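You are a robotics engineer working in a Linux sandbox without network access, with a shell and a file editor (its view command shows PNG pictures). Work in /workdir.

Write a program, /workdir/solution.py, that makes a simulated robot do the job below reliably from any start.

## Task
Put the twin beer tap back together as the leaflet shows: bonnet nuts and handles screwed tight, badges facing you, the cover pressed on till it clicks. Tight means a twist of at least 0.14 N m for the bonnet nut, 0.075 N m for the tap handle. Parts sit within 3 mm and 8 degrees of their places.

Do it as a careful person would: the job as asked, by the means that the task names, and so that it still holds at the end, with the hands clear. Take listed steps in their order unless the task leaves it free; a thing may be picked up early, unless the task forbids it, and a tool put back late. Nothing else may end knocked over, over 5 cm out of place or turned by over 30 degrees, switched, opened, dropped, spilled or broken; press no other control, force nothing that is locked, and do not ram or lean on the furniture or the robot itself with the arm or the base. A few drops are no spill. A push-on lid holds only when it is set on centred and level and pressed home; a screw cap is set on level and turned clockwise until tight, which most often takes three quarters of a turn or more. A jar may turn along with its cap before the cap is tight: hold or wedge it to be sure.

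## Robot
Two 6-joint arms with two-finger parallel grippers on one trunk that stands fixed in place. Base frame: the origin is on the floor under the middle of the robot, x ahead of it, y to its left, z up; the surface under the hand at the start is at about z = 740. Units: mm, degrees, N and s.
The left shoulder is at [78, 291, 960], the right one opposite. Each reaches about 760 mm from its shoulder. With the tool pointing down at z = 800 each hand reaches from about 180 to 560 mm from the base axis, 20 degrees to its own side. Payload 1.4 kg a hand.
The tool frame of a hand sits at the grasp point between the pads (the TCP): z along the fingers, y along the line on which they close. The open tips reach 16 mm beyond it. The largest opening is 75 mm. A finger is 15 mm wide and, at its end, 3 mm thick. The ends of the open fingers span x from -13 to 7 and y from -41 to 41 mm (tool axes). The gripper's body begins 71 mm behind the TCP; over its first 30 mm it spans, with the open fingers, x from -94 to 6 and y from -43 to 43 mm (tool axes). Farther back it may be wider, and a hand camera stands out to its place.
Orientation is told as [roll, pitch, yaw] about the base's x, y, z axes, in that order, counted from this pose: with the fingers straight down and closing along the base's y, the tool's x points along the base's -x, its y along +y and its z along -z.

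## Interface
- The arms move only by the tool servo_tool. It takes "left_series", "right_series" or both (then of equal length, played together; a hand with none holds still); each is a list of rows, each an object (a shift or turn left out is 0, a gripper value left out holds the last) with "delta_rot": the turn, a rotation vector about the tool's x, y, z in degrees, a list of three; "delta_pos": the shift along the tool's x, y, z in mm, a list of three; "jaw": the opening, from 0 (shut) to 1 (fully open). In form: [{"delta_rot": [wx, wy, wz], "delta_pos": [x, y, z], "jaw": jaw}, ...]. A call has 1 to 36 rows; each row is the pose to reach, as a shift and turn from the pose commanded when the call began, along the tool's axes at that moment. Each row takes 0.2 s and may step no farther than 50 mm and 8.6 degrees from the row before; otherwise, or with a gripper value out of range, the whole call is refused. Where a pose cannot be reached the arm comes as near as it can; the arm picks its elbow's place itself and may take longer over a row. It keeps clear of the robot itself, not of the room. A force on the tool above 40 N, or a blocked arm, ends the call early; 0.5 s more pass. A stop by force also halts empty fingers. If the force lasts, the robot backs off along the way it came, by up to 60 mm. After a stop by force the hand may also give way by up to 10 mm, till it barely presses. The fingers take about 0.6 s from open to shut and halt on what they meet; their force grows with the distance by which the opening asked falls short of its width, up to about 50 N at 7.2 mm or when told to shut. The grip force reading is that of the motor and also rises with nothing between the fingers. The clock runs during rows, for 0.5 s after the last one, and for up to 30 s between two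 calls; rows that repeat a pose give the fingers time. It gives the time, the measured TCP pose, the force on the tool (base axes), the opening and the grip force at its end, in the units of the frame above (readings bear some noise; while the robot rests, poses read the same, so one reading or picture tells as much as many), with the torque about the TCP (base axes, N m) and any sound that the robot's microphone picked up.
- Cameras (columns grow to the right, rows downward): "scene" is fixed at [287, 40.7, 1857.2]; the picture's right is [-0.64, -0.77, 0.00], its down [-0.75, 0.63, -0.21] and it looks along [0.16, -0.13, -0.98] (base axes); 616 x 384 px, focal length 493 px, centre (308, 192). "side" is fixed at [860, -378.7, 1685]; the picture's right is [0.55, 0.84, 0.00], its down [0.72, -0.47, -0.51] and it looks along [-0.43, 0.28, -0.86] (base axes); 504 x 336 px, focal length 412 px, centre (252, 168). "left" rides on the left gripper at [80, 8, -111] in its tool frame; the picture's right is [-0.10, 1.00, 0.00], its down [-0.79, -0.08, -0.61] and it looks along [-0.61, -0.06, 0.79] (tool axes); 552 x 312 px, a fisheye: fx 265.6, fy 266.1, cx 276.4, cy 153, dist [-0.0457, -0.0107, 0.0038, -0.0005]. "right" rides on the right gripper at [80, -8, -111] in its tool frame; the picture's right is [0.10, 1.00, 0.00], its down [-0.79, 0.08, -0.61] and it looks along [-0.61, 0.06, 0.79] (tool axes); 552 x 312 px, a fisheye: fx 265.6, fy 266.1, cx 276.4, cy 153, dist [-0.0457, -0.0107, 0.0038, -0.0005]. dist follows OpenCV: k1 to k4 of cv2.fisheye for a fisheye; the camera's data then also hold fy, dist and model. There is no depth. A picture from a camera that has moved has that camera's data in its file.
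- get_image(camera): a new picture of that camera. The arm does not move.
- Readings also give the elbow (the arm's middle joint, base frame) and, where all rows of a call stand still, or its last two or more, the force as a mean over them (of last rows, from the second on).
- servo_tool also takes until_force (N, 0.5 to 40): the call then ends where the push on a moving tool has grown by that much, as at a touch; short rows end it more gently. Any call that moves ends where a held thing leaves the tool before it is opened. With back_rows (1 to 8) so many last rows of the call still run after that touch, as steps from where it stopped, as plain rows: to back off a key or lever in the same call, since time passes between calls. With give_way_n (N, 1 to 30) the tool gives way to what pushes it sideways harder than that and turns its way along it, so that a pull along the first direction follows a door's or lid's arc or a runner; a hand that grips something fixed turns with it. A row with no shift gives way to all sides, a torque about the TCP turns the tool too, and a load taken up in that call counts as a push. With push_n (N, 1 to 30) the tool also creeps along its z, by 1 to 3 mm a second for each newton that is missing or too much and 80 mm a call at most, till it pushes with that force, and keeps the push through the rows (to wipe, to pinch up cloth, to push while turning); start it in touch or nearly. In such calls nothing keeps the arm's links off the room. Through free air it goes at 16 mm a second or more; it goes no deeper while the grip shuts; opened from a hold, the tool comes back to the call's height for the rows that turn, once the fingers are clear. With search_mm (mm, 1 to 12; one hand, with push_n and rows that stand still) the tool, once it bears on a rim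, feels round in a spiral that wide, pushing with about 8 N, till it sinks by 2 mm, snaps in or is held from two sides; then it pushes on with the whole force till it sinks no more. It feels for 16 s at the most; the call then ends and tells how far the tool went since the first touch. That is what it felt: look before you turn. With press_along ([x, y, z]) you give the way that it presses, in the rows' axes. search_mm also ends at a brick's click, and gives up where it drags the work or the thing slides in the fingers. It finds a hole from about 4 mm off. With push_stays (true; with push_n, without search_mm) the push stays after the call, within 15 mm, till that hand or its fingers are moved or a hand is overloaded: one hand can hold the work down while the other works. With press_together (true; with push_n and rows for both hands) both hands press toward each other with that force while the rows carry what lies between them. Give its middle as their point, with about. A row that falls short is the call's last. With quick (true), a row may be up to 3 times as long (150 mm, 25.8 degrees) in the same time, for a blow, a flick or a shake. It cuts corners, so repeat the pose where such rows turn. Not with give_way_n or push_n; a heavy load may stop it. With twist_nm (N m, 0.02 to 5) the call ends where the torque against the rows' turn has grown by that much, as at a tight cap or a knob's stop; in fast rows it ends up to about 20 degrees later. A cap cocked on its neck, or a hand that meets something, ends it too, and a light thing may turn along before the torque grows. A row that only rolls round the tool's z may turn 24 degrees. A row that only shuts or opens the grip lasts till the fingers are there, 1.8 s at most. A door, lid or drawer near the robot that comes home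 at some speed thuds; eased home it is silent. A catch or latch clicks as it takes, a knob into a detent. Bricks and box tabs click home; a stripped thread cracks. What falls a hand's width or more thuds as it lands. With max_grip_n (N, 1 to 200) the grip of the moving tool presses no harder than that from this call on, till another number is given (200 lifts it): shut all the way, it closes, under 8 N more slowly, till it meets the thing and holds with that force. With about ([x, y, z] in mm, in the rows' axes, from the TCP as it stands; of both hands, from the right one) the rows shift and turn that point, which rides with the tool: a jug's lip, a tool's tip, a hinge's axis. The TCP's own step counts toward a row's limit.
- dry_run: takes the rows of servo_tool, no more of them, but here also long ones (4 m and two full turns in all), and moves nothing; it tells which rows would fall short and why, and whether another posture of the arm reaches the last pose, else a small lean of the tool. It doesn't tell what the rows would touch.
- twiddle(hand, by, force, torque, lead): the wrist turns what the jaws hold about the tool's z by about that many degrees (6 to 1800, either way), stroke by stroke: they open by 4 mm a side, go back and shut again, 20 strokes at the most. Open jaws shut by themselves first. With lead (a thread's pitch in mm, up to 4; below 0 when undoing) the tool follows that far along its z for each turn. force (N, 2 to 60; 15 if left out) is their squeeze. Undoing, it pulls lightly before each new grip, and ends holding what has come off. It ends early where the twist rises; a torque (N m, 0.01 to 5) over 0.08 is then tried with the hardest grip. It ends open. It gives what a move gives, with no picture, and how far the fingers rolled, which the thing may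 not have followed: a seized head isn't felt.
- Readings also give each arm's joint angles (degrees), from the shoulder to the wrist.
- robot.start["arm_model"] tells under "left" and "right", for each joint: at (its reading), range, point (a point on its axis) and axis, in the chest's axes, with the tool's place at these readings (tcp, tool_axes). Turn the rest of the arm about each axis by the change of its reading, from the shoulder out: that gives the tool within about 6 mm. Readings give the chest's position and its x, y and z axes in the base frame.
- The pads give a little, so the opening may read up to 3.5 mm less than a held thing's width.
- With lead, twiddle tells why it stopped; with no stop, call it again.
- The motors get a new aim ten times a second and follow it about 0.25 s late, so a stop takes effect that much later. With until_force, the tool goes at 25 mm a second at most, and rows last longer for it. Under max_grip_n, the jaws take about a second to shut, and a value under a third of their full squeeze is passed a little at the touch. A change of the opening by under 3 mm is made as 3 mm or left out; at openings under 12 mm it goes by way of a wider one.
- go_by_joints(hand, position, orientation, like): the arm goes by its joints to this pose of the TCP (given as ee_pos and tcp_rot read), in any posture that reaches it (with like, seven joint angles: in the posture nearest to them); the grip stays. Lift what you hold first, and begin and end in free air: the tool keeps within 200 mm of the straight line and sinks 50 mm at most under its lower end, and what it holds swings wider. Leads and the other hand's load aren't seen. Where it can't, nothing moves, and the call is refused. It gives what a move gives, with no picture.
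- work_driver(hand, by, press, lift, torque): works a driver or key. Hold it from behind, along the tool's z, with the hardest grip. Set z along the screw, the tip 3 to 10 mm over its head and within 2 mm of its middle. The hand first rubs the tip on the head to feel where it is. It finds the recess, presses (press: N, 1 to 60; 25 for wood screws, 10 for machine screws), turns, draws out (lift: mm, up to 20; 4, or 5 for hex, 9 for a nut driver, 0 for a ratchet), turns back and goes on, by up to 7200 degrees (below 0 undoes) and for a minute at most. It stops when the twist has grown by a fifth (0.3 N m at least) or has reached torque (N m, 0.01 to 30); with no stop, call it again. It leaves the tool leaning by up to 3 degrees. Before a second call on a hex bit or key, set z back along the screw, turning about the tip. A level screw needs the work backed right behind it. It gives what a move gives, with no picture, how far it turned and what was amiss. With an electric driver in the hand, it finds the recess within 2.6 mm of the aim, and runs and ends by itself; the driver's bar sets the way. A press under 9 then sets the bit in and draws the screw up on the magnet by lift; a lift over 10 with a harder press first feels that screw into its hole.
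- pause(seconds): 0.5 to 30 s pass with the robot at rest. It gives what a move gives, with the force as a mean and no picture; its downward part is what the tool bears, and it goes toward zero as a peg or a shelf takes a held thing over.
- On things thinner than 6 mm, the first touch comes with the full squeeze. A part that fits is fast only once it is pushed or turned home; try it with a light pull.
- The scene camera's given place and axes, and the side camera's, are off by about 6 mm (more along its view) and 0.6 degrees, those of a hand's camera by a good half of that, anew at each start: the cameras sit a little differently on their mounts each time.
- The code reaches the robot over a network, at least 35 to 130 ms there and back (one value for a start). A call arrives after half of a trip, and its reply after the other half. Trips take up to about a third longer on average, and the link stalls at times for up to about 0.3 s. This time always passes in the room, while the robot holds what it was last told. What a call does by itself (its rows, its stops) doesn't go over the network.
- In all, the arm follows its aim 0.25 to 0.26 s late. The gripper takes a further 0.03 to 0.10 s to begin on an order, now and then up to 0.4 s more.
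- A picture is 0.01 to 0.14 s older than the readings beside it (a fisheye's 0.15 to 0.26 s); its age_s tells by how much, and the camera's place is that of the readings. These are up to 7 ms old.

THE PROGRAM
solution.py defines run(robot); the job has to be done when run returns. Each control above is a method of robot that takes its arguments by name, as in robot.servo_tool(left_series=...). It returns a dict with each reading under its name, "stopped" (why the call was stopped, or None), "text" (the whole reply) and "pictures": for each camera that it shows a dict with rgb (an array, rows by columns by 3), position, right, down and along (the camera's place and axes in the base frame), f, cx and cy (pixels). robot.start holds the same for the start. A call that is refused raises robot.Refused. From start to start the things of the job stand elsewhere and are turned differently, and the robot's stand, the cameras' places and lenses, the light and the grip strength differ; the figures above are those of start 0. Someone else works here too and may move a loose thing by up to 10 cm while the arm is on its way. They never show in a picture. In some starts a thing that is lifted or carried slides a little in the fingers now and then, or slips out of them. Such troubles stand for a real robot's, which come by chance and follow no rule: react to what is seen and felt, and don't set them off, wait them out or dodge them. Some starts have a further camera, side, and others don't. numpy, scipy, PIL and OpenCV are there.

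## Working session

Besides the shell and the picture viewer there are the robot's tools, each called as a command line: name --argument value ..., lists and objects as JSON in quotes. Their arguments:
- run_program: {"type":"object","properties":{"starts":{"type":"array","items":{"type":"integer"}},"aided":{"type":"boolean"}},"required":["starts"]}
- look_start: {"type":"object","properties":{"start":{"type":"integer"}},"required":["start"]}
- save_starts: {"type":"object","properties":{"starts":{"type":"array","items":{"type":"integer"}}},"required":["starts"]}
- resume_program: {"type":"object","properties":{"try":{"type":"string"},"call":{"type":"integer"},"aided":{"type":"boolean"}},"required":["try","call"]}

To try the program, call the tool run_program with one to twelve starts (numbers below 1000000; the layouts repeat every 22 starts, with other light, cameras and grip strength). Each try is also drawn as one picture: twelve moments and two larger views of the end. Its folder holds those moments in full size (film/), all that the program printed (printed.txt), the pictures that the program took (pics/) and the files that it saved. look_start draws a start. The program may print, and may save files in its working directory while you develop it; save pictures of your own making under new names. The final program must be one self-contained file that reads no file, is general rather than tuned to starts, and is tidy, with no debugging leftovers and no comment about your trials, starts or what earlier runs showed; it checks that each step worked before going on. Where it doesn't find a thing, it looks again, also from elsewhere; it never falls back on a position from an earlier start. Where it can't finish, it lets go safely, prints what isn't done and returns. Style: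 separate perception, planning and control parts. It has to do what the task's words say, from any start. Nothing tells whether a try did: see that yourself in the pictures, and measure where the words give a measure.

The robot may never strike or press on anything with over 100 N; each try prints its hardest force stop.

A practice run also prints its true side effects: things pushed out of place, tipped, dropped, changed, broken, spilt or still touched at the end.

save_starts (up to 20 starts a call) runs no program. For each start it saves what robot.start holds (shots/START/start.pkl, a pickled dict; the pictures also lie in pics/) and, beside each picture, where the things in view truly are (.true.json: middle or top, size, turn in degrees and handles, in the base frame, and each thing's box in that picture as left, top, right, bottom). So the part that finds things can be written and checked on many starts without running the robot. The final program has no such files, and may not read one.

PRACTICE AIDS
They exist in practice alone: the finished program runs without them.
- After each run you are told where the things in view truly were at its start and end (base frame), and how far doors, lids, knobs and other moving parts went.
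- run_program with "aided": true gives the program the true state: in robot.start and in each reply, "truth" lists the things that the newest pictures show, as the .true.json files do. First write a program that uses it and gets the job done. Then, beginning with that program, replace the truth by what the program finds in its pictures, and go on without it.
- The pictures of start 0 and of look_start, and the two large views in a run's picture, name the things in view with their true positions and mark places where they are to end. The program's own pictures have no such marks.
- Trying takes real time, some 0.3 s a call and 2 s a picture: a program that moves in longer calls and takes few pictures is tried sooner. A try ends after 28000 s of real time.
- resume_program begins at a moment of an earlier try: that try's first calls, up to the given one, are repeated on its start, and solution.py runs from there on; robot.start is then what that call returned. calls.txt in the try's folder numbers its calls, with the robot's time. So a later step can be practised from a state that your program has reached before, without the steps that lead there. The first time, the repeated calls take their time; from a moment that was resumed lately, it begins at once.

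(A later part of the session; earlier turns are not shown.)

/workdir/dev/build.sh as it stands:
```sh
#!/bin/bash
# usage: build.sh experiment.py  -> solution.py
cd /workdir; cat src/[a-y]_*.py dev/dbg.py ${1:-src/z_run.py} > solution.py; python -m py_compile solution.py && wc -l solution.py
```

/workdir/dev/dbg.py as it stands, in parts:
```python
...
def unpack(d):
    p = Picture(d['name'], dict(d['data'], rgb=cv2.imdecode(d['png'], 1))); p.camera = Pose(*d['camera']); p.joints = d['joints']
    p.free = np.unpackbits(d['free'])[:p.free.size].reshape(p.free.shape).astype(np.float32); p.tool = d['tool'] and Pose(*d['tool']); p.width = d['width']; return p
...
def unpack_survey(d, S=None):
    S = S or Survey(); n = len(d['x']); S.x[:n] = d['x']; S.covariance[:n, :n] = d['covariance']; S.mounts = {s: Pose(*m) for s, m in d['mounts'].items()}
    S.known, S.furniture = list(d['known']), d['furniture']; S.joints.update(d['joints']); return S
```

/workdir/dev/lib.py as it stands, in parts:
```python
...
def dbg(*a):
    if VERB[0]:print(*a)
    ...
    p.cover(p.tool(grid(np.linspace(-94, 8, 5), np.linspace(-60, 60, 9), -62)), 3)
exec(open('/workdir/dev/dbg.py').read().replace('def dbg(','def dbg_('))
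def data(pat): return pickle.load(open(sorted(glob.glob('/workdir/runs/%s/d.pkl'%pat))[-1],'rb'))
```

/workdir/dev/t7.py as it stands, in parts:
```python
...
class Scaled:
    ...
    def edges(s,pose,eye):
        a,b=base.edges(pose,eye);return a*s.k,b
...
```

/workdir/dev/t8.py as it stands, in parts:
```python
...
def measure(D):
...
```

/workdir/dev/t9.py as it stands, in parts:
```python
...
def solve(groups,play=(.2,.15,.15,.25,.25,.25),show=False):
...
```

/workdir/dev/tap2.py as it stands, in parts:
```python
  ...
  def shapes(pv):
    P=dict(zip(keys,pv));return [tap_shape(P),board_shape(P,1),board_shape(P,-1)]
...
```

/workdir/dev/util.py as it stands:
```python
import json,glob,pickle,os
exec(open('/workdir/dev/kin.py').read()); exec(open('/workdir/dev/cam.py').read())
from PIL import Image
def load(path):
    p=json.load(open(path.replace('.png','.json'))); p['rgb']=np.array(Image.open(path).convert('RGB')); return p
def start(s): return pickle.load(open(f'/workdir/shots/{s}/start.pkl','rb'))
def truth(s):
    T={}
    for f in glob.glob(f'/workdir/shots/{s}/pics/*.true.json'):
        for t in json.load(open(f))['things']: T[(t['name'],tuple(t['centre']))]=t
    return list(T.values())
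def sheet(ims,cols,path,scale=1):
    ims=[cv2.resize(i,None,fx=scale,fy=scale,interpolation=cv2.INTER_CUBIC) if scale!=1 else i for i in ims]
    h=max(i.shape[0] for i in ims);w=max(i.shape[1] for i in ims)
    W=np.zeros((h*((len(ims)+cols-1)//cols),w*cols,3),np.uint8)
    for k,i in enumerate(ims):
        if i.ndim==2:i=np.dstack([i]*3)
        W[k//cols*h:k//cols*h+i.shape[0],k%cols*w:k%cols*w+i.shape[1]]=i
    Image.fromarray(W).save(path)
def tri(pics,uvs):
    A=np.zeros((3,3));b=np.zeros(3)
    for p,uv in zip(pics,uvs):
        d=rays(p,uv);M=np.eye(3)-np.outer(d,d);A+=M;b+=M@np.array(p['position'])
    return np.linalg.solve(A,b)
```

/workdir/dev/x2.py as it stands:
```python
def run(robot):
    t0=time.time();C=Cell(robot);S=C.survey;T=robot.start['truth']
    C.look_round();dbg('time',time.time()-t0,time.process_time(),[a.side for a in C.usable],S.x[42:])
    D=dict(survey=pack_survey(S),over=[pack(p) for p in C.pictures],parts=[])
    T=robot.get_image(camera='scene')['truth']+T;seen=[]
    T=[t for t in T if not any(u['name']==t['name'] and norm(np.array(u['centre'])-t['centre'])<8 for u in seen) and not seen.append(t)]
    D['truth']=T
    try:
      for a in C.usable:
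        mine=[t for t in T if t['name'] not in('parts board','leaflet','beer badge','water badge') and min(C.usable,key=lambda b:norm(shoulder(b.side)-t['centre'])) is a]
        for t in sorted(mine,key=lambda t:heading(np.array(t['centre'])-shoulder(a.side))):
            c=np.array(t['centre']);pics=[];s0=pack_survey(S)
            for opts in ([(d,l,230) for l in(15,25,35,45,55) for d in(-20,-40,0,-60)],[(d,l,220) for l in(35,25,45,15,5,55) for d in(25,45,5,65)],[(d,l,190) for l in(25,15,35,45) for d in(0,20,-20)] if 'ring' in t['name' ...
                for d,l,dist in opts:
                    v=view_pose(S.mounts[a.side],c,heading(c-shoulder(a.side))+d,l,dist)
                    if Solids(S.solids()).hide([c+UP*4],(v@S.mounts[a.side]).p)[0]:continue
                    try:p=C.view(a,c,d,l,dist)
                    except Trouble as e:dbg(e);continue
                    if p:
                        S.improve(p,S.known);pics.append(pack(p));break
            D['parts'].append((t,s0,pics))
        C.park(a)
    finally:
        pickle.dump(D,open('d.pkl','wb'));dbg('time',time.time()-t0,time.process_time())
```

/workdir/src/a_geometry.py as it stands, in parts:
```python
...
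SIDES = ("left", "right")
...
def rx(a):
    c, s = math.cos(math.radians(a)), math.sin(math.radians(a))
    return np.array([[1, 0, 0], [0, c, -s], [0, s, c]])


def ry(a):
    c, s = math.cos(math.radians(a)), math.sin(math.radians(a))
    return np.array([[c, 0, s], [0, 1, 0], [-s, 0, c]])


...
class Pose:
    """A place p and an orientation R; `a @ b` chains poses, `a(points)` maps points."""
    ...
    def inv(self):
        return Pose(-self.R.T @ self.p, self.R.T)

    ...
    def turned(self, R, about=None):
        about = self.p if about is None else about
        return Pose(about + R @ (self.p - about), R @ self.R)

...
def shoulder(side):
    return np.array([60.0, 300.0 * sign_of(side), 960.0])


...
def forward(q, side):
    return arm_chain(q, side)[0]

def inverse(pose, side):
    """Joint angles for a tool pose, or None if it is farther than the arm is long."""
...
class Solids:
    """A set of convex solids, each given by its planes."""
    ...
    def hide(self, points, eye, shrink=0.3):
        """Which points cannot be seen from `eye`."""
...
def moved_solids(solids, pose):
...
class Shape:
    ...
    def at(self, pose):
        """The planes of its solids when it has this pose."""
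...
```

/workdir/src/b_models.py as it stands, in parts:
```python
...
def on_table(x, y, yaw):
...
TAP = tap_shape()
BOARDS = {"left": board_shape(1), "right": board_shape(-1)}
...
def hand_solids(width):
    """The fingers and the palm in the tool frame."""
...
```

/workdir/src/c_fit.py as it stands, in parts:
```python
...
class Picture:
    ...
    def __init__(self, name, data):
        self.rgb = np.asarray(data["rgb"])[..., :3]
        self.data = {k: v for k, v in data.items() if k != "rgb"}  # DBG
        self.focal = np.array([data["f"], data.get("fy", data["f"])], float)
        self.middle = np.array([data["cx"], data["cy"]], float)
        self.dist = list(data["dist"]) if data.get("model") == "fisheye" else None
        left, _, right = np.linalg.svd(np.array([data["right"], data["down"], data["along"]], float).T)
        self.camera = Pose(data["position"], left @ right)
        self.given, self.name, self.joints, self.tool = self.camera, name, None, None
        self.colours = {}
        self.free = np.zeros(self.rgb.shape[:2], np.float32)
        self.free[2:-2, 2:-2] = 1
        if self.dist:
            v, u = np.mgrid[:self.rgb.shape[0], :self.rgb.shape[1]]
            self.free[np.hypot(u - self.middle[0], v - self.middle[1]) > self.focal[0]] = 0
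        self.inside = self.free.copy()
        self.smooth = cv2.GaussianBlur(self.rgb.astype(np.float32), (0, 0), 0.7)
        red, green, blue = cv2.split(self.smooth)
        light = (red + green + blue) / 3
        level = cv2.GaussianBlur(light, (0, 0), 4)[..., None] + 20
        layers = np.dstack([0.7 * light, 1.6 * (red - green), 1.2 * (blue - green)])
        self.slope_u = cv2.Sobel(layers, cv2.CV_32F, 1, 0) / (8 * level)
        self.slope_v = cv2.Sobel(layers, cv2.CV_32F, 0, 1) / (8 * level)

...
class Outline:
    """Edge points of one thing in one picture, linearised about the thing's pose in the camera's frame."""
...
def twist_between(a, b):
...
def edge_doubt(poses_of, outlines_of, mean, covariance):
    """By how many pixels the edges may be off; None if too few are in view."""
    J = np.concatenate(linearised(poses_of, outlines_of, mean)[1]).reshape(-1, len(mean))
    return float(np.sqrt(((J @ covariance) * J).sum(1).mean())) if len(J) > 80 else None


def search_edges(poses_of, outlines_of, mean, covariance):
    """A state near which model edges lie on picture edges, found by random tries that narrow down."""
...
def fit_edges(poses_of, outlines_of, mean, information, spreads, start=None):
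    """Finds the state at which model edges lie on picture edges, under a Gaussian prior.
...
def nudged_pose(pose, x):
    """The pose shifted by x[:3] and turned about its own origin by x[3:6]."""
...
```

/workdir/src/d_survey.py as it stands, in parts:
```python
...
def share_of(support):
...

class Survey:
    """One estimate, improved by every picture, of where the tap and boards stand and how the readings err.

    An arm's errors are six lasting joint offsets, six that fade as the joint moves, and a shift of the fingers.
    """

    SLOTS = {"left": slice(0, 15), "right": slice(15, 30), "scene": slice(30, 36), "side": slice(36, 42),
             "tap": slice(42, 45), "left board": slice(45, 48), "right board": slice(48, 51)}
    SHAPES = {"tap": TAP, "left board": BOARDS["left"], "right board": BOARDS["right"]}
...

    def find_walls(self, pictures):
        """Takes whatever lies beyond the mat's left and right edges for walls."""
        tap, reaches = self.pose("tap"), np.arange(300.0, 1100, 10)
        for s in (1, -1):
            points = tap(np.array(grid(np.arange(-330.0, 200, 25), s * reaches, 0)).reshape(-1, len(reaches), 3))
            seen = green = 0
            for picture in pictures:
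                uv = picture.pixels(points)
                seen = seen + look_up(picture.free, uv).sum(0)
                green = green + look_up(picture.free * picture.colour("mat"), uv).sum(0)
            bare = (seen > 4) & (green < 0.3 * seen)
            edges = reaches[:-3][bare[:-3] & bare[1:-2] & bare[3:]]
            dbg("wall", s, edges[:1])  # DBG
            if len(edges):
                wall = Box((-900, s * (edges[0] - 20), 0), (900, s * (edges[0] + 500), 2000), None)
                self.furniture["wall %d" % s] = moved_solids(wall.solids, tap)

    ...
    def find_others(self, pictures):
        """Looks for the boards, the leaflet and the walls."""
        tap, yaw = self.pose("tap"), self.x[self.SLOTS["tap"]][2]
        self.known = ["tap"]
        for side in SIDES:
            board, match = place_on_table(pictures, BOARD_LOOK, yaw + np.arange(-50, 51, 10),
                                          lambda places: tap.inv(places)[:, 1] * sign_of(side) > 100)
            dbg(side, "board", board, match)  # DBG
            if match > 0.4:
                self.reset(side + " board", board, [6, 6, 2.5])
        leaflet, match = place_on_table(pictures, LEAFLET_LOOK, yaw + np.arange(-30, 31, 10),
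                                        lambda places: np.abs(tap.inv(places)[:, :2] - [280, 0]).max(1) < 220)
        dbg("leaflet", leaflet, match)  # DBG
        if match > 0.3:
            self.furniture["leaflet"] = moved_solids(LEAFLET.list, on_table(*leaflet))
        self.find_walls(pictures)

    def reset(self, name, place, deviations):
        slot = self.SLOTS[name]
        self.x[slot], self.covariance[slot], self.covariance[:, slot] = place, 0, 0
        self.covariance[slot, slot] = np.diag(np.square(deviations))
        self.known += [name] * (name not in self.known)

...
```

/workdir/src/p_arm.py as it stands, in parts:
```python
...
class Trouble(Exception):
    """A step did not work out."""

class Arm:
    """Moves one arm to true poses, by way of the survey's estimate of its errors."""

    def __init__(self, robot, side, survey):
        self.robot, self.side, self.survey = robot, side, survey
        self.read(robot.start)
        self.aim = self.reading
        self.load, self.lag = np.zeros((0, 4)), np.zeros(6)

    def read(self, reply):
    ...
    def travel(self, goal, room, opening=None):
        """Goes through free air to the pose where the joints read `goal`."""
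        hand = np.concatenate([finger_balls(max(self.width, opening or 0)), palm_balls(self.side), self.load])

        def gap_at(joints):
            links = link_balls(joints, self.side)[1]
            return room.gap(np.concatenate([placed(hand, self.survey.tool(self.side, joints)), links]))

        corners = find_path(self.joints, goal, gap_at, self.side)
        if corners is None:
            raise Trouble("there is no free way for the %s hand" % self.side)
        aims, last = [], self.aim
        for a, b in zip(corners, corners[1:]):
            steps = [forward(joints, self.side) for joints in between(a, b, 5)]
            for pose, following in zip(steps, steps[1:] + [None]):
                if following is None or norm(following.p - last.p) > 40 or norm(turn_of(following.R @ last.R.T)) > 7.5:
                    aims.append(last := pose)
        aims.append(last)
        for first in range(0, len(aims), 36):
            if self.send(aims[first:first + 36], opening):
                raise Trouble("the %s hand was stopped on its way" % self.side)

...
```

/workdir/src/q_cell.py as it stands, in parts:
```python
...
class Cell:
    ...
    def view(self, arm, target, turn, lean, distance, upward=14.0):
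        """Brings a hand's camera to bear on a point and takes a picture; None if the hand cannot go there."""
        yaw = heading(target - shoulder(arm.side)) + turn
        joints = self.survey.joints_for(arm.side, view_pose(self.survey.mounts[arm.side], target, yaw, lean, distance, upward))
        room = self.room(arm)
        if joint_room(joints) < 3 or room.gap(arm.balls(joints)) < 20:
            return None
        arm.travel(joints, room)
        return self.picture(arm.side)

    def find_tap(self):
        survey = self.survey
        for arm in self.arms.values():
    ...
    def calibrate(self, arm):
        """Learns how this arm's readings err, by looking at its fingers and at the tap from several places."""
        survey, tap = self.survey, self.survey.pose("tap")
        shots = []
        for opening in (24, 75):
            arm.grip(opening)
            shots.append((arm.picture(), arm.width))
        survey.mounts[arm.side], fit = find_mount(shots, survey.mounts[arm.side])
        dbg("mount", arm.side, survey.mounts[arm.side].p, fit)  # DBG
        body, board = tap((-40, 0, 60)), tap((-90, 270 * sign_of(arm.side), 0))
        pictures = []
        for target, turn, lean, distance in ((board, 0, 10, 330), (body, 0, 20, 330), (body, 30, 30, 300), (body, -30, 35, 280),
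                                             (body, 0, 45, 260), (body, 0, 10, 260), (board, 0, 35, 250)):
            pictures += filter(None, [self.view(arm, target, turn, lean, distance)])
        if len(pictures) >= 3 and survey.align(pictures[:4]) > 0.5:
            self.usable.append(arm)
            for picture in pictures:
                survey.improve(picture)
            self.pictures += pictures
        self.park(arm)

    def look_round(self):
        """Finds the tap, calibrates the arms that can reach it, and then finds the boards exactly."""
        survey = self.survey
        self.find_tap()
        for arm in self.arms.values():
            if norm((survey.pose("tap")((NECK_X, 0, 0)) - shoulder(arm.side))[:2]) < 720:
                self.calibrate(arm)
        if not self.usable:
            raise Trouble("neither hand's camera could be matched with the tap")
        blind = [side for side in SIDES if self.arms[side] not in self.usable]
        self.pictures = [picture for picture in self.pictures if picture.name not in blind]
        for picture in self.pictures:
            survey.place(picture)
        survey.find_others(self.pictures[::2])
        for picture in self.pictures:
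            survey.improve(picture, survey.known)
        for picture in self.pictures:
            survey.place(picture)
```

```bash
cd /workdir; python - <<'E'
s=open('/workdir/src/d_survey.py').read()
head=s[:s.index('class Survey:')]
walls=s[s.index('    def find_walls'):s.index('    def reset(')]
new='''def slots(sizes):
    ends = np.cumsum(list(sizes.values()))
    return {name: np.arange(end - size, end) for (name, size), end in zip(sizes.items(), ends)}


class Survey:
    """One estimate, improved by every picture, of where things are and how the arms' readings err.

    An arm's errors are six lasting joint offsets, six that fade as the joint moves, a shift of the fingers,
    a shift and tilt of its base, and the sag of its wrist. One part at a time is followed, lying or in a hand.
    """

    ARM = [1.2, 1.2, 1.2, 1.8, 1.8, 2.5, 0.2, 0.15, 0.15, 0.25, 0.25, 0.25, 2, 1, 2, 8, 5, 3, 0.5, 0.8, 0.5]
    CAMERA, THING = [6, 6, 9, 0.6, 0.6, 0.6], [25, 25, 4]
    DEVIATIONS = {"left": ARM, "right": ARM, "scene": CAMERA, "side": CAMERA,
                  "tap": THING, "left board": THING, "right board": THING, "part": [5] * 6}
    SLOTS = slots({name: len(deviations) for name, deviations in DEVIATIONS.items()})
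    FADING, SAG = 12.0, 0.7

    def __init__(self):
        self.covariance = np.diag(np.concatenate(list(self.DEVIATIONS.values())) ** 2)
        self.x = np.zeros(len(self.covariance))
        self.shapes = {"tap": TAP, "left board": BOARDS["left"], "right board": BOARDS["right"]}
        self.mounts, self.joints, self.known, self.furniture = {}, {}, [], {}
        self.part_pose, self.holder = Pose(), None

    def state(self, name, x=None):
        return (self.x if x is None else x)[self.SLOTS[name]]

    def pose(self, name, x=None):
        if name != "part":
            return on_table(*self.state(name, x))
        return self.frame(self.holder, x) @ nudged_pose(self.part_pose, self.state(name, x))

    def frame(self, hand, x=None):
        return self.tool(hand, self.joints[hand], x) if hand else Pose()

    @property
    def held(self):
        """The pose of the followed part in the tool that holds it."""
        return nudged_pose(self.part_pose, self.state("part"))

    def moved(self, side, joints):
        """Lets the passing part of the joint offsets fade with the way that each joint has gone."""
        kept, play = np.ones(len(self.x)), self.SLOTS[side][6:12]
        kept[play] = np.exp(-np.abs(joints - self.joints.get(side, joints)) / self.FADING)
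        self.joints[side] = joints
        self.x *= kept
        self.covariance *= np.outer(kept, kept)
        self.covariance[play, play] += np.square(self.ARM[6:12]) * (1 - kept[play] ** 2)

    def _offsets(self, joints, error):
        offsets = error[:6] + error[6:12]
        offsets[3] += (self.SAG + error[20]) * math.sin(math.radians(joints[1:4].sum()))
        return offsets

    @staticmethod
    def _base(side, error):
        return Pose(error[15:18]).turned(rx(error[18]) @ ry(error[19]), shoulder(side))

    def tool(self, side, joints, x=None):
        """The true pose of a tool whose joints read like this."""
        error = self.state(side, x)
        return self._base(side, error) @ forward(joints + self._offsets(joints, error), side) @ Pose(error[12:15])

    def joints_for(self, side, pose):
        """What the joints read when the tool truly has this pose; None if the arm is too short."""
        error = self.state(side)
        joints = inverse(self._base(side, error).inv @ pose @ Pose(-error[12:15]), side)
        return None if joints is None else joints - self._offsets(joints - self._offsets(joints, error), error)

    def camera(self, picture, x=None):
        if picture.name in SIDES:
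            return self.tool(picture.name, picture.joints, x) @ self.mounts[picture.name]
        return nudged_pose(picture.given, self.state(picture.name, x))

    def place(self, picture):
        picture.camera = self.camera(picture)
        if picture.name in SIDES:
            picture.tool = picture.camera @ self.mounts[picture.name].inv

    def solids(self):
        found = [solid for name in self.known for solid in self.shapes[name].at(self.pose(name))]
        return found + [solid for solids in self.furniture.values() for solid in solids]

''' + walls.replace('self.x[self.SLOTS["tap"]][2]','self.state("tap")[2]') + '''    def reset(self, name, state, deviations):
        slot = self.SLOTS[name]
        self.x[slot], self.covariance[slot], self.covariance[:, slot] = state, 0, 0
        self.loosen(name, deviations)
        if name not in self.known + ["part"]:
            self.known.append(name)

    def loosen(self, name, deviations):
        """Allows for a thing having moved by about this much."""
        self.covariance[self.SLOTS[name], self.SLOTS[name]] += np.square(deviations)

    def follow(self, shape, pose, deviations):
        """Begins to follow a part that lies at about this pose."""
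        self.shapes["part"], self.part_pose, self.holder = shape, pose, None
        self.reset("part", 0, deviations)

    def _slopes(self, measure):
        base = measure(self.x)
        return base, np.array([measure(self.x + 1e-3 * axis) - base for axis in np.eye(len(self.x))]).T * 1e3

    def hand_over(self, hand):
        """From now on the followed part rides with this hand, or stays where it is if that is None."""
        def relative(x):
            return self.frame(hand, x).inv @ self.pose("part", x)

        pose, change = relative(self.x), np.eye(len(self.x))
        change[self.SLOTS["part"]] = self._slopes(lambda x: twist_between(pose, relative(x)))[1]
        self.covariance = change @ self.covariance @ change.T
        self.part_pose, self.holder, self.x[self.SLOTS["part"]] = pose, hand, 0

    def observe(self, measure, deviations):
        """Takes in that measure(state) is zero, within these deviations."""
        miss, slopes = self._slopes(lambda x: np.atleast_1d(measure(x)))
        spread = slopes @ self.covariance @ slopes.T + np.diag(np.atleast_1d(deviations) ** 2.0)
        gain = np.linalg.solve(spread, slopes @ self.covariance).T
        self.x, self.covariance = self.x - gain @ miss, self.covariance - gain @ spread @ gain.T

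    def _problem(self, pictures, names, others=()):
        """The states that bear on these things in these pictures, and the functions that fit_edges needs."""
        owners = {picture.name for picture in pictures} | set(names) | ({self.holder} if "part" in names else set())
        active = np.concatenate([slot for name, slot in self.SLOTS.items() if name in owners])
        fixed = self.solids() + list(others)
        part = self.shapes["part"].at(self.pose("part")) if "part" in names or self.holder else []
        hand = moved_solids(hand_solids(pictures[0].width), self.frame(self.holder)) if self.holder else []
        blockers = {name: Solids(fixed + (hand if name == "part" else part)) for name in names}

        def poses_of(values):
            x = self.x.copy()
            x[active] = values
            things = [self.pose(name, x) for name in names]
            return [self.camera(picture, x).inv @ thing for picture in pictures for thing in things]

        def outlines_of(_, poses):
            found = []
            for (picture, name), seen in zip(itertools.product(pictures, names), poses):
                points, tangents = self.shapes[name].edges(seen, np.zeros(3))
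                keep = ~blockers[name].hide(self.pose(name)(points), self.pose(name)(seen.inv.p), 1.0)
                found.append(Outline(picture, points[keep], tangents[keep], seen, masked=not (name == "part" and hand)))
            return found

        return active, (poses_of, outlines_of, self.x[active]), self.covariance[np.ix_(active, active)]

    def _update(self, active, values, information):
        before = self.covariance[np.ix_(active, active)]
        gain = np.linalg.solve(before, self.covariance[active]).T
        self.x = self.x + gain @ (values - self.x[active])
        self.covariance = self.covariance - gain @ (before - np.linalg.inv(information)) @ gain.T
        self.covariance = (self.covariance + self.covariance.T) / 2

    def align(self, pictures):
        """Brings the estimate near the truth by matching the tap in several pictures at once; gives the fit."""
        active, problem, covariance = self._problem(pictures, ["tap"])
        prior = np.linalg.inv(covariance)
        values, information, support = fit_edges(*problem, prior, (3.0, 2.0, 1.5, 1.2), search_edges(*problem, covariance))
        dbg("align", [p.name for p in pictures], np.round(support).tolist(), share_of(support))  # DBG
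        if share_of(support) > 0.5:
            self._update(active, values, 0.98 * prior + 0.02 * information)
        return share_of(support)

    def improve(self, picture, names=("tap",), others=()):
        """Fits these things to a picture, in which the solids `others` may hide them; gives each one's fit."""
        if picture.name in SIDES:
            self.moved(picture.name, picture.joints)
        active, problem, covariance = self._problem([picture], names, others)
        doubt = edge_doubt(*problem, covariance)
        if doubt is None:
            return {}
        start = search_edges(*problem, covariance) if doubt > 3 else None
        values, information, support = fit_edges(*problem, np.linalg.inv(covariance), (3, 2, 1.4, 1, 0.8), start)
        dbg("improve", picture.name, "doubt %.1f" % doubt, list(names), np.round(support).tolist())  # DBG
        fits = {name: found / whole for name, (found, whole) in zip(names, support) if whole > 0}
        good = [name for name in names if fits.get(name, 1) >= 0.4]
        if len(good) < len(names):
            return {**fits, **(self.improve(picture, good, others) if good else {})}
        self._update(active, values, information)
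        self.place(picture)
        return fits
'''
open('/workdir/src/d_survey.py','w').write(head+new)
s=open('/workdir/src/c_fit.py').read()
s=s.replace("self.given, self.name, self.joints, self.tool = self.camera, name, None, None","self.given, self.name = self.camera, name\n        self.joints = self.tool = self.width = None")
s=s.replace("if len(J) > 80 else None","if len(J) > 40 else None")
open('/workdir/src/c_fit.py','w').write(s)
s=open('/workdir/src/q_cell.py').read()
s=s.replace('''        arm.travel(joints, room)
        return self.picture(arm.side)''','''        try:
            arm.travel(joints, room)
        except NoWay:
            return None
        return self.picture(arm.side)''')
s=s.replace('''            pictures += filter(None, [self.view(arm, target, turn, lean, distance)])
''','''            views = (self.view(arm, target, turn, lean, distance + extra) for extra in (0, 60, 120, 180))
            pictures += itertools.islice(filter(None, views), 1)
''')
s=s.replace("[:2]) < 720","[:2]) < 740")
open('/workdir/src/q_cell.py','w').write(s)
s=open('/workdir/src/p_arm.py').read()
s=s.replace('''class Arm:''','''class NoWay(Trouble):
    """No free path leads there; nothing has moved."""


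class Arm:''')
s=s.replace('raise Trouble("there is no free way','raise NoWay("there is no free way')
open('/workdir/src/p_arm.py','w').write(s)
s=open('/workdir/dev/dbg.py').read()
s=s.replace("S = S or Survey(); n = len(d['x']); S.x[:n] = d['x']; S.covariance[:n, :n] = d['covariance']; S.mounts","S = S or Survey(); S.x = d['x'].copy(); S.covariance = d['covariance'].copy(); S.mounts")
open('/workdir/dev/dbg.py','w').write(s)
E
cd dev; cat > t10.py <<'E'
from lib import *
D=data('019_start15');P=[unpack(p) for p in D['over']]
S=Survey();S.mounts={s:Pose(*m) for s,m in D['survey']['mounts'].items()};t0=time.time()
for p in P:S.place(p)
S.find_tap(P[:1])
for p in P[:2]:S.align([p]);S.improve(p)
S.find_others(P[:4])
for s in SIDES:
    pics=[p for p in P[4:] if p.name==s];S.align(pics[:4])
    for p in pics:S.improve(p)
for p in P:S.place(p)
S.find_others(P[::2])
for p in P:S.improve(p,S.known)
print(time.time()-t0)
for n in S.SLOTS:print(n,S.state(n))
q=P[5].joints;print(S.joints_for('left',S.tool('left',q))-q)
E
python t10.py | tail -32
```

```text
improve right doubt 1.6 ['tap'] [[112.0, 185.0]]
left board [493.27 300.13   0.63] 0.5822353959083557
right board [ 574.56 -254.02   17.13] 0.5695405006408691
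leaflet [725.32  87.98  -6.03] 0.5498194098472595
wall 1 [650.]
wall -1 [650.]
improve scene doubt 1.9 ['tap', 'left board', 'right board'] [[168.0, 259.0], [41.0, 65.0], [57.0, 78.0]]
improve side doubt 0.5 ['tap', 'left board', 'right board'] [[100.0, 142.0], [40.0, 56.0], [33.0, 56.0]]
improve left doubt 1.5 ['tap', 'left board', 'right board'] [[15.0, 22.0], [44.0, 76.0], [29.0, 51.0]]
improve right doubt 1.4 ['tap', 'left board', 'right board'] [[38.0, 59.0], [29.0, 51.0], [19.0, 39.0]]
improve left doubt 1.4 ['tap', 'left board', 'right board'] [[194.0, 287.0], [77.0, 133.0], [29.0, 45.0]]
improve left doubt 1.8 ['tap', 'left board', 'right board'] [[289.0, 443.0], [20.0, 45.0], [30.0, 37.0]]
improve left doubt 1.9 ['tap', 'left board', 'right board'] [[289.0, 437.0], [46.0, 82.0], [59.0, 97.0]]
improve left doubt 2.1 ['tap', 'left board', 'right board'] [[303.0, 495.0], [0.0, 0.0], [18.0, 38.0]]
improve left doubt 2.4 ['tap', 'left board', 'right board'] [[272.0, 456.0], [24.0, 39.0], [30.0, 53.0]]
improve left doubt 1.5 ['tap', 'left board', 'right board'] [[179.0, 314.0], [108.0, 147.0], [16.0, 23.0]]
improve right doubt 1.4 ['tap', 'left board', 'right board'] [[138.0, 212.0], [31.0, 52.0], [69.0, 115.0]]
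improve right doubt 1.9 ['tap', 'left board', 'right board'] [[239.0, 393.0], [38.0, 57.0], [38.0, 74.0]]
improve right doubt 2.0 ['tap', 'left board', 'right board'] [[290.0, 469.0], [17.0, 37.0], [0.0, 0.0]]
improve right doubt 2.1 ['tap', 'left board', 'right board'] [[272.0, 431.0], [63.0, 109.0], [59.0, 106.0]]
improve right doubt 2.4 ['tap', 'left board', 'right board'] [[232.0, 413.0], [41.0, 69.0], [31.0, 60.0]]
improve right doubt 1.5 ['tap', 'left board', 'right board'] [[112.0, 185.0], [27.0, 46.0], [82.0, 121.0]]
7.9993202686309814
left [-0.14  0.56 -0.09  0.44 -1.17 -1.15 -0.05 -0.1  -0.02  0.02 -0.04  0.05  2.89 -0.55  1.41 -0.7   0.13 -1.    0.33 -0.91 -0.01]
right [-0.64  1.18  0.49  2.6  -0.91 -1.79  0.18 -0.06 -0.04  0.01  0.    0.03  1.55  1.42  2.04  9.09 -0.1  -2.7  -0.15 -1.66  0.32]
scene [-4.67  1.87  3.09 -0.06 -0.06 -0.  ]
side [-1.86 -1.39 -4.59  0.11  0.1  -0.16]
tap [577.72  38.44  -0.21]
left board [493.11 303.21  -0.22]
right board [ 576.37 -257.47   17.86]
part [0. 0. 0. 0. 0. 0.]
[-0.  0. -0.  0.  0. -0.]
```

```bash
cd /workdir; sed -i 's/,S.x\[42:\])/,S.x[54:63])/' dev/x2.py; dev/build.sh dev/x2.py
```

```text
1314 solution.py
```

run_program --starts '[13,14]' --aided true

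```text
start 13: the program ran to its end; ended at 113 s after 85 calls; force stops 0; side effects: none; picture: runs/020_start13/film.png
truly, at the start (base frame, mm): seat ring middle [482.0, -32.0, 746.0], turned 126.0 degrees; ball lever middle [544.0, 125.0, 788.0], turned -113.0 degrees; friction ring middle [351.0, -187.0, 744.0], turned 137.0 degrees; beer badge middle [514.0, 56.0, 783.0], turned -113.0 degrees; seat ring middle [437.0, -134.0, 746.0], turned 143.0 degrees; ball lever middle [537.0, -425.0, 788.0], turned -90.0 degrees; friction ring middle [437.0, -354.0, 754.0], turned 66.0 degrees; water badge middle [537.0, -350.0, 783.0], turned -90.0 degrees; bonnet nut middle [362.0, 87.0, 756.0], turned 65.0 degrees; tap handle middle [575.0, 69.0, 758.0], turned -69.0 degrees; bonnet nut middle [610.0, -527.0, 757.0], turned 54.0 degrees; tap handle middle [309.0, -219.0, 751.0], turned 69.0 degrees; manifold cover middle [333.0, -315.0, 747.0], turned 33.0 degrees; parts board middle [507.0, 140.0, 759.0], turned -113.0 degrees; parts board middle [497.0, -425.0, 759.0], turned -90.0 degrees
truly, at the end (base frame, mm): seat ring middle [482.0, -32.0, 746.0], turned 126.0 degrees; ball lever middle [544.0, 125.0, 788.0], turned -113.0 degrees; friction ring middle [351.0, -187.0, 744.0], turned 137.0 degrees; beer badge middle [514.0, 56.0, 783.0], turned -113.0 degrees; seat ring middle [437.0, -134.0, 746.0], turned 143.0 degrees; ball lever middle [537.0, -425.0, 788.0], turned -90.0 degrees; friction ring middle [437.0, -354.0, 754.0], turned 66.0 degrees; water badge middle [537.0, -350.0, 783.0], turned -90.0 degrees; bonnet nut middle [362.0, 87.0, 756.0], turned 65.0 degrees; tap handle middle [575.0, 69.0, 758.0], turned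 -69.0 degrees; bonnet nut middle [610.0, -527.0, 757.0], turned 54.0 degrees; tap handle middle [309.0, -219.0, 751.0], turned 69.0 degrees; manifold cover middle [333.0, -315.0, 747.0], turned 33.0 degrees; parts board middle [497.0, -425.0, 759.0], turned -90.0 degrees; parts board middle [507.0, 140.0, 759.0], turned -113.0 degrees

start 14: the program ran to its end; ended at 112 s after 87 calls; force stops 0; side effects: none; picture: runs/020_start14/film.png
truly, at the start (base frame, mm): seat ring middle [431.0, 256.0, 750.0], turned -150.0 degrees; ball lever middle [466.0, 127.0, 788.0], turned -96.0 degrees; friction ring middle [545.0, 161.0, 744.0], turned -12.0 degrees; beer badge middle [458.0, 53.0, 783.0], turned -96.0 degrees; seat ring middle [320.0, -161.0, 746.0], turned 142.0 degrees; ball lever middle [487.0, -425.0, 788.0], turned -90.0 degrees; friction ring middle [550.0, -350.0, 744.0], turned 7.0 degrees; water badge middle [487.0, -350.0, 783.0], turned -90.0 degrees; bonnet nut middle [404.0, 292.0, 757.0], turned 10.0 degrees; tap handle middle [297.0, -1.0, 751.0], turned -10.0 degrees; bonnet nut middle [316.0, -259.0, 757.0], turned -87.0 degrees; tap handle middle [377.0, -507.0, 760.0], turned 82.0 degrees; manifold cover middle [231.0, -374.0, 747.0], turned 6.0 degrees; parts board middle [426.0, 132.0, 759.0], turned -96.0 degrees; parts board middle [447.0, -425.0, 759.0], turned -90.0 degrees
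truly, at the end (base frame, mm): seat ring middle [431.0, 256.0, 750.0], turned -150.0 degrees; ball lever middle [466.0, 127.0, 788.0], turned -96.0 degrees; friction ring middle [545.0, 161.0, 744.0], turned -12.0 degrees; beer badge middle [458.0, 53.0, 783.0], turned -96.0 degrees; seat ring middle [320.0, -161.0, 746.0], turned 142.0 degrees; ball lever middle [487.0, -425.0, 788.0], turned -90.0 degrees; friction ring middle [550.0, -350.0, 744.0], turned 7.0 degrees; water badge middle [487.0, -350.0, 783.0], turned -90.0 degrees; bonnet nut middle [404.0, 292.0, 757.0], turned 10.0 degrees; tap handle middle [297.0, -1.0, 751.0], turned -10.0 degrees; bonnet nut middle [316.0, -259.0, 757.0], turned -87.0 degrees; tap handle middle [377.0, -507.0, 760.0], turned 82.0 degrees; manifold cover middle [231.0, -374.0, 747.0], turned 6.0 degrees; parts board middle [426.0, 132.0, 759.0], turned -96.0 degrees; parts board middle [447.0, -425.0, 759.0], turned -90.0 degrees
```

```bash
cd /workdir; for r in runs/020*; do echo $r; grep -v '^  send' $r/log.txt | cut -c1-200 | grep -v '^improve\|^wall\|^mount\|board' ; done; cd dev; python - <<'E'
from lib import *
for s in (13,14):print([len(p) for t,_,p in data('020_start%d'%s)['parts']])
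E
```

```text
runs/020_start13
tap [573.96, -160.91, 0.54] 0.98
align ['scene'] [[226.0, 310.0]] 0.73
align ['side'] [[182.0, 239.0]] 0.76
leaflet [730.43, -103.9, -4.41] 0.42
align ['left', 'left', 'left', 'left'] [[55.0, 82.0], [274.0, 391.0], [322.0, 466.0], [278.0, 417.0]] 0.68
align ['right', 'right', 'right', 'right'] [[252.0, 363.0], [292.0, 433.0], [309.0, 458.0], [326.0, 466.0]] 0.69
leaflet [748.96, -101.32, -8.36] 0.82
time 30.03 9.82 ['left', 'right'] [581.12, -159.47, -0.08, 505.86, 139.95, -22.96, 496.53, -424.02, -0.03]
time 60.38 14.81
runs/020_start14
tap [538.3, -167.73, -0.31] 0.97
align ['scene'] [[188.0, 237.0]] 0.79
align ['side'] [[142.0, 189.0]] 0.75
leaflet [638.31, -188.16, 14.12] 0.53
align ['left', 'left', 'left', 'left'] [[29.0, 43.0], [277.0, 391.0], [301.0, 433.0], [322.0, 490.0]] 0.68
align ['right', 'right', 'right', 'right'] [[267.0, 369.0], [304.0, 444.0], [319.0, 454.0], [333.0, 475.0]] 0.7
leaflet [651.69, -190.03, 19.83] 0.43
time 30.99 9.79 ['left', 'right'] [531.83, -161.76, -0.05, 424.96, 129.16, -6.21, 446.77, -426.25, -0.04]
time 61.75 14.57
[2, 0, 2, 0, 2, 3, 2, 2, 3, 3, 2]
[2, 1, 3, 2, 2, 1, 2, 1, 2, 3, 2]
```

run_program --starts '[15,0,1,6,18,4]' --aided true

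```text
start 15: the program ran to its end; ended at 113 s after 89 calls; force stops 0; side effects: none; picture: runs/021_start15/film.png
truly, at the start (base frame, mm): seat ring middle [434.0, 162.0, 746.0], turned 79.0 degrees; ball lever middle [537.0, 305.0, 788.0], turned -90.0 degrees; friction ring middle [499.0, 41.0, 744.0], turned 21.0 degrees; beer badge middle [537.0, 230.0, 783.0], turned -90.0 degrees; seat ring middle [330.0, -381.0, 746.0], turned 20.0 degrees; ball lever middle [620.0, -244.0, 788.0], turned -72.0 degrees; friction ring middle [555.0, -161.0, 754.0], turned 125.0 degrees; water badge middle [596.0, -173.0, 783.0], turned -72.0 degrees; bonnet nut middle [333.0, 343.0, 757.0], turned -1.0 degrees; tap handle middle [542.0, 175.0, 750.0], turned 84.0 degrees; bonnet nut middle [314.0, -101.0, 757.0], turned -14.0 degrees; tap handle middle [575.0, -212.0, 761.0], turned 6.0 degrees; manifold cover middle [412.0, 54.0, 747.0], turned -57.0 degrees; parts board middle [497.0, 305.0, 759.0], turned -90.0 degrees; parts board middle [582.0, -257.0, 759.0], turned -72.0 degrees
truly, at the end (base frame, mm): seat ring middle [434.0, 162.0, 746.0], turned 79.0 degrees; ball lever middle [537.0, 305.0, 788.0], turned -90.0 degrees; friction ring middle [499.0, 41.0, 744.0], turned 21.0 degrees; beer badge middle [537.0, 230.0, 783.0], turned -90.0 degrees; seat ring middle [330.0, -381.0, 746.0], turned 20.0 degrees; ball lever middle [620.0, -244.0, 788.0], turned -72.0 degrees; friction ring middle [555.0, -161.0, 754.0], turned 125.0 degrees; water badge middle [596.0, -173.0, 783.0], turned -72.0 degrees; bonnet nut middle [333.0, 343.0, 757.0], turned -1.0 degrees; tap handle middle [542.0, 175.0, 750.0], turned 84.0 degrees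; bonnet nut middle [314.0, -101.0, 757.0], turned -14.0 degrees; tap handle middle [575.0, -212.0, 761.0], turned 6.0 degrees; manifold cover middle [412.0, 54.0, 747.0], turned -57.0 degrees; parts board middle [497.0, 305.0, 759.0], turned -90.0 degrees; parts board middle [582.0, -257.0, 759.0], turned -72.0 degrees

start 0: the program ran to its end; ended at 118 s after 89 calls; force stops 0; side effects: none; picture: runs/021_start0/film.png
truly, at the start (base frame, mm): seat ring middle [669.0, 201.0, 746.0], turned -77.0 degrees; ball lever middle [547.0, 189.0, 788.0], turned -85.0 degrees; friction ring middle [512.0, -75.0, 744.0], turned -126.0 degrees; beer badge middle [553.0, 114.0, 783.0], turned -85.0 degrees; seat ring middle [540.0, -192.0, 749.0], turned 3.0 degrees; ball lever middle [542.0, -339.0, 788.0], turned -89.0 degrees; friction ring middle [329.0, -373.0, 744.0], turned -37.0 degrees; water badge middle [540.0, -264.0, 783.0], turned -89.0 degrees; bonnet nut middle [431.0, -10.0, 757.0], turned -172.0 degrees; tap handle middle [456.0, 322.0, 755.0], turned 47.0 degrees; bonnet nut middle [366.0, -233.0, 757.0], turned 152.0 degrees; tap handle middle [508.0, -372.0, 761.0], turned 179.0 degrees; manifold cover middle [438.0, -75.0, 747.0], turned -50.0 degrees; parts board middle [507.0, 186.0, 759.0], turned -85.0 degrees; parts board middle [502.0, -340.0, 759.0], turned -89.0 degrees
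truly, at the end (base frame, mm): seat ring middle [669.0, 201.0, 746.0], turned -77.0 degrees; ball lever middle [547.0, 189.0, 788.0], turned -85.0 degrees; friction ring middle [512.0, -75.0, 744.0], turned -126.0 degrees; beer badge middle [553.0, 114.0, 783.0], turned -85.0 degrees; seat ring middle [540.0, -192.0, 749.0], turned 3.0 degrees; ball lever middle [542.0, -339.0, 788.0], turned -89.0 degrees; friction ring middle [329.0, -373.0, 744.0], turned -37.0 degrees; water badge middle [540.0, -264.0, 783.0], turned -89.0 degrees; bonnet nut middle [431.0, -10.0, 757.0], turned -172.0 degrees; tap handle middle [456.0, 322.0, 755.0], turned 47.0 degrees; bonnet nut middle [366.0, -233.0, 757.0], turned 152.0 degrees; tap handle middle [508.0, -372.0, 761.0], turned 179.0 degrees; manifold cover middle [438.0, -75.0, 747.0], turned -50.0 degrees; parts board middle [502.0, -340.0, 759.0], turned -89.0 degrees; parts board middle [507.0, 186.0, 759.0], turned -85.0 degrees

start 1: the program ran to its end; ended at 112 s after 87 calls; force stops 0; side effects: none; picture: runs/021_start1/film.png
truly, at the start (base frame, mm): seat ring middle [370.0, -96.0, 746.0], turned 100.0 degrees; ball lever middle [509.0, 276.0, 788.0], turned -90.0 degrees; friction ring middle [570.0, 47.0, 750.0], turned -111.0 degrees; beer badge middle [509.0, 201.0, 783.0], turned -90.0 degrees; seat ring middle [390.0, -431.0, 746.0], turned -55.0 degrees; ball lever middle [448.0, -271.0, 788.0], turned -97.0 degrees; friction ring middle [481.0, -337.0, 751.0], turned 155.0 degrees; water badge middle [457.0, -197.0, 783.0], turned -97.0 degrees; bonnet nut middle [315.0, 61.0, 757.0], turned -160.0 degrees; tap handle middle [382.0, 6.0, 751.0], turned 96.0 degrees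; bonnet nut middle [408.0, -184.0, 767.0], turned 87.0 degrees; tap handle middle [587.0, -322.0, 751.0], turned -73.0 degrees; manifold cover middle [241.0, 0.0, 747.0], turned 32.0 degrees; parts board middle [408.0, -266.0, 759.0], turned -97.0 degrees; parts board middle [469.0, 276.0, 759.0], turned -90.0 degrees
truly, at the end (base frame, mm): seat ring middle [370.0, -96.0, 746.0], turned 100.0 degrees; ball lever middle [509.0, 276.0, 788.0], turned -90.0 degrees; friction ring middle [570.0, 47.0, 750.0], turned -111.0 degrees; beer badge middle [509.0, 201.0, 783.0], turned -90.0 degrees; seat ring middle [390.0, -431.0, 746.0], turned -55.0 degrees; ball lever middle [448.0, -271.0, 788.0], turned -97.0 degrees; friction ring middle [481.0, -337.0, 751.0], turned 155.0 degrees; water badge middle [457.0, -197.0, 783.0], turned -97.0 degrees; bonnet nut middle [315.0, 61.0, 757.0], turned -160.0 degrees; tap handle middle [382.0, 6.0, 751.0], turned 96.0 degrees; bonnet nut middle [408.0, -184.0, 767.0], turned 87.0 degrees; tap handle middle [587.0, -322.0, 751.0], turned -73.0 degrees; manifold cover middle [241.0, 0.0, 747.0], turned 32.0 degrees; parts board middle [408.0, -266.0, 759.0], turned -97.0 degrees; parts board middle [469.0, 276.0, 759.0], turned -90.0 degrees

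start 6: the program ran to its end; ended at 105 s after 87 calls; force stops 0; side effects: none; picture: runs/021_start6/film.png
truly, at the start (base frame, mm): seat ring middle [456.0, 319.0, 756.0], turned 29.0 degrees; ball lever middle [463.0, 233.0, 788.0], turned -63.0 degrees; friction ring middle [384.0, -11.0, 744.0], turned 25.0 degrees; beer badge middle [497.0, 167.0, 783.0], turned -63.0 degrees; seat ring middle [436.0, -456.0, 746.0], turned 15.0 degrees; ball lever middle [587.0, -325.0, 788.0], turned -90.0 degrees; friction ring middle [473.0, -79.0, 744.0], turned 169.0 degrees; water badge middle [587.0, -250.0, 783.0], turned -90.0 degrees; bonnet nut middle [528.0, -33.0, 757.0], turned 47.0 degrees; tap handle middle [465.0, 132.0, 760.0], turned 98.0 degrees; bonnet nut middle [513.0, -179.0, 756.0], turned -8.0 degrees; tap handle middle [675.0, -304.0, 751.0], turned -157.0 degrees; manifold cover middle [364.0, -214.0, 747.0], turned -128.0 degrees; parts board middle [427.0, 215.0, 759.0], turned -63.0 degrees; parts board middle [547.0, -325.0, 759.0], turned -90.0 degrees
truly, at the end (base frame, mm): seat ring middle [456.0, 319.0, 756.0], turned 29.0 degrees; ball lever middle [463.0, 233.0, 788.0], turned -63.0 degrees; friction ring middle [384.0, -11.0, 744.0], turned 25.0 degrees; beer badge middle [497.0, 167.0, 783.0], turned -63.0 degrees; seat ring middle [436.0, -456.0, 746.0], turned 15.0 degrees; ball lever middle [587.0, -325.0, 788.0], turned -90.0 degrees; friction ring middle [473.0, -79.0, 744.0], turned 169.0 degrees; water badge middle [587.0, -250.0, 783.0], turned -90.0 degrees; bonnet nut middle [528.0, -33.0, 757.0], turned 47.0 degrees; tap handle middle [465.0, 132.0, 760.0], turned 98.0 degrees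; bonnet nut middle [513.0, -179.0, 756.0], turned -8.0 degrees; tap handle middle [675.0, -304.0, 751.0], turned -157.0 degrees; manifold cover middle [364.0, -214.0, 747.0], turned -128.0 degrees; parts board middle [427.0, 215.0, 759.0], turned -63.0 degrees; parts board middle [547.0, -325.0, 759.0], turned -90.0 degrees

start 18: the program ran to its end; ended at 107 s after 83 calls; force stops 0; side effects: none; picture: runs/021_start18/film.png
truly, at the start (base frame, mm): seat ring middle [364.0, 112.0, 746.0], turned -4.0 degrees; ball lever middle [540.0, 143.0, 788.0], turned -82.0 degrees; friction ring middle [490.0, 10.0, 750.0], turned -169.0 degrees; beer badge middle [551.0, 69.0, 783.0], turned -82.0 degrees; seat ring middle [443.0, -195.0, 746.0], turned 146.0 degrees; ball lever middle [471.0, -399.0, 788.0], turned -61.0 degrees; friction ring middle [570.0, -217.0, 750.0], turned 154.0 degrees; water badge middle [435.0, -333.0, 783.0], turned -61.0 degrees; bonnet nut middle [429.0, -128.0, 757.0], turned -6.0 degrees; tap handle middle [393.0, 341.0, 751.0], turned 108.0 degrees; bonnet nut middle [393.0, -371.0, 767.0], turned 133.0 degrees; tap handle middle [479.0, -282.0, 750.0], turned 68.0 degrees; manifold cover middle [292.0, -123.0, 747.0], turned -56.0 degrees; parts board middle [500.0, 138.0, 759.0], turned -82.0 degrees; parts board middle [436.0, -418.0, 759.0], turned -61.0 degrees
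truly, at the end (base frame, mm): seat ring middle [364.0, 112.0, 746.0], turned -4.0 degrees; ball lever middle [540.0, 143.0, 788.0], turned -82.0 degrees; friction ring middle [490.0, 10.0, 750.0], turned -169.0 degrees; beer badge middle [551.0, 69.0, 783.0], turned -82.0 degrees; seat ring middle [443.0, -195.0, 746.0], turned 146.0 degrees; ball lever middle [471.0, -399.0, 788.0], turned -61.0 degrees; friction ring middle [570.0, -217.0, 750.0], turned 154.0 degrees; water badge middle [435.0, -333.0, 783.0], turned -61.0 degrees; bonnet nut middle [429.0, -128.0, 757.0], turned -6.0 degrees; tap handle middle [393.0, 341.0, 751.0], turned 108.0 degrees; bonnet nut middle [393.0, -371.0, 767.0], turned 133.0 degrees; tap handle middle [479.0, -282.0, 750.0], turned 68.0 degrees; manifold cover middle [292.0, -123.0, 747.0], turned -56.0 degrees; parts board middle [436.0, -418.0, 759.0], turned -61.0 degrees; parts board middle [500.0, 138.0, 759.0], turned -82.0 degrees

start 4: the program ran to its end; ended at 82 s after 61 calls; force stops 0; side effects: none; picture: runs/021_start4/film.png
truly, at the start (base frame, mm): seat ring middle [249.0, 481.0, 756.0], turned -26.0 degrees; ball lever middle [297.0, 541.0, 788.0], turned -77.0 degrees; friction ring middle [189.0, 243.0, 744.0], turned -117.0 degrees; beer badge middle [313.0, 468.0, 783.0], turned -77.0 degrees; seat ring middle [561.0, 73.0, 746.0], turned 150.0 degrees; ball lever middle [691.0, 216.0, 788.0], turned -52.0 degrees; friction ring middle [366.0, 258.0, 744.0], turned -81.0 degrees; water badge middle [645.0, 275.0, 783.0], turned -52.0 degrees; bonnet nut middle [222.0, 611.0, 767.0], turned -99.0 degrees; tap handle middle [363.0, 447.0, 751.0], turned -25.0 degrees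; bonnet nut middle [581.0, 274.0, 767.0], turned -59.0 degrees; tap handle middle [511.0, 41.0, 751.0], turned -101.0 degrees; manifold cover middle [392.0, 182.0, 747.0], turned -54.0 degrees; parts board middle [257.0, 532.0, 759.0], turned -77.0 degrees
truly, at the end (base frame, mm): seat ring middle [249.0, 481.0, 756.0], turned -26.0 degrees; ball lever middle [297.0, 541.0, 788.0], turned -77.0 degrees; friction ring middle [189.0, 243.0, 744.0], turned -117.0 degrees; beer badge middle [313.0, 468.0, 783.0], turned -77.0 degrees; seat ring middle [561.0, 73.0, 746.0], turned 150.0 degrees; ball lever middle [691.0, 216.0, 788.0], turned -52.0 degrees; friction ring middle [366.0, 258.0, 744.0], turned -81.0 degrees; water badge middle [645.0, 275.0, 783.0], turned -52.0 degrees; bonnet nut middle [222.0, 611.0, 767.0], turned -99.0 degrees; tap handle middle [363.0, 447.0, 751.0], turned -25.0 degrees; bonnet nut middle [581.0, 274.0, 767.0], turned -59.0 degrees; tap handle middle [511.0, 41.0, 751.0], turned -101.0 degrees; manifold cover middle [392.0, 182.0, 747.0], turned -54.0 degrees; parts board middle [257.0, 532.0, 759.0], turned -77.0 degrees
```

```bash
cd /workdir; for r in runs/021*; do echo $r; grep '^time\|^leaflet' $r/log.txt | cut -c1-200  ; done
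```

```text
runs/021_start0
leaflet [755.01, -23.36, 2.59] 0.74
leaflet [752.83, -25.81, 2.68] 0.47
time 39.36 10.13 ['left', 'right'] [577.83, -60.07, -0.21, 502.29, 184.96, 4.4, 497.24, -339.4, 1.19]
time 75.01 15.52
runs/021_start1
leaflet [648.62, -119.27, -7.6] 0.66
leaflet [679.16, -134.29, -5.91] 0.59
time 37.08 10.62 ['left', 'right'] [535.66, -9.17, -0.02, 472.09, 277.0, -0.25, 411.33, -264.59, -6.75]
time 69.44 15.44
runs/021_start15
leaflet [721.17, 84.96, -2.97] 0.71
leaflet [725.17, 92.4, -8.33] 0.54
time 37.12 9.46 ['left', 'right'] [576.19, 38.02, -0.27, 491.98, 302.81, -0.28, 574.59, -257.76, 17.77]
time 73.04 15.18
runs/021_start18
leaflet [621.14, -250.5, -6.6] 0.59
leaflet [629.8, -249.97, -7.21] 0.48
time 39.49 9.87 ['left', 'right'] [535.13, -158.99, -0.04, 502.2, 138.31, 8.18, 439.17, -416.1, 29.03]
time 68.94 14.42
runs/021_start4
leaflet [627.74, 400.81, 47.51] 0.6
leaflet [535.07, 492.64, 11.71] 0.48
time 16.31 5.21 ['left'] [487.23, 403.8, 44.79, 254.41, 531.34, 12.5, 656.24, 190.72, 37.8]
time 49.57 9.85
runs/021_start6
leaflet [703.28, -33.39, 7.44] 0.61
leaflet [705.76, -52.36, 8.93] 0.47
time 37.17 9.59 ['left', 'right'] [629.73, -60.54, 0.06, 423.43, 213.11, 27.78, 545.73, -325.37, 0.16]
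time 70.56 14.79
```

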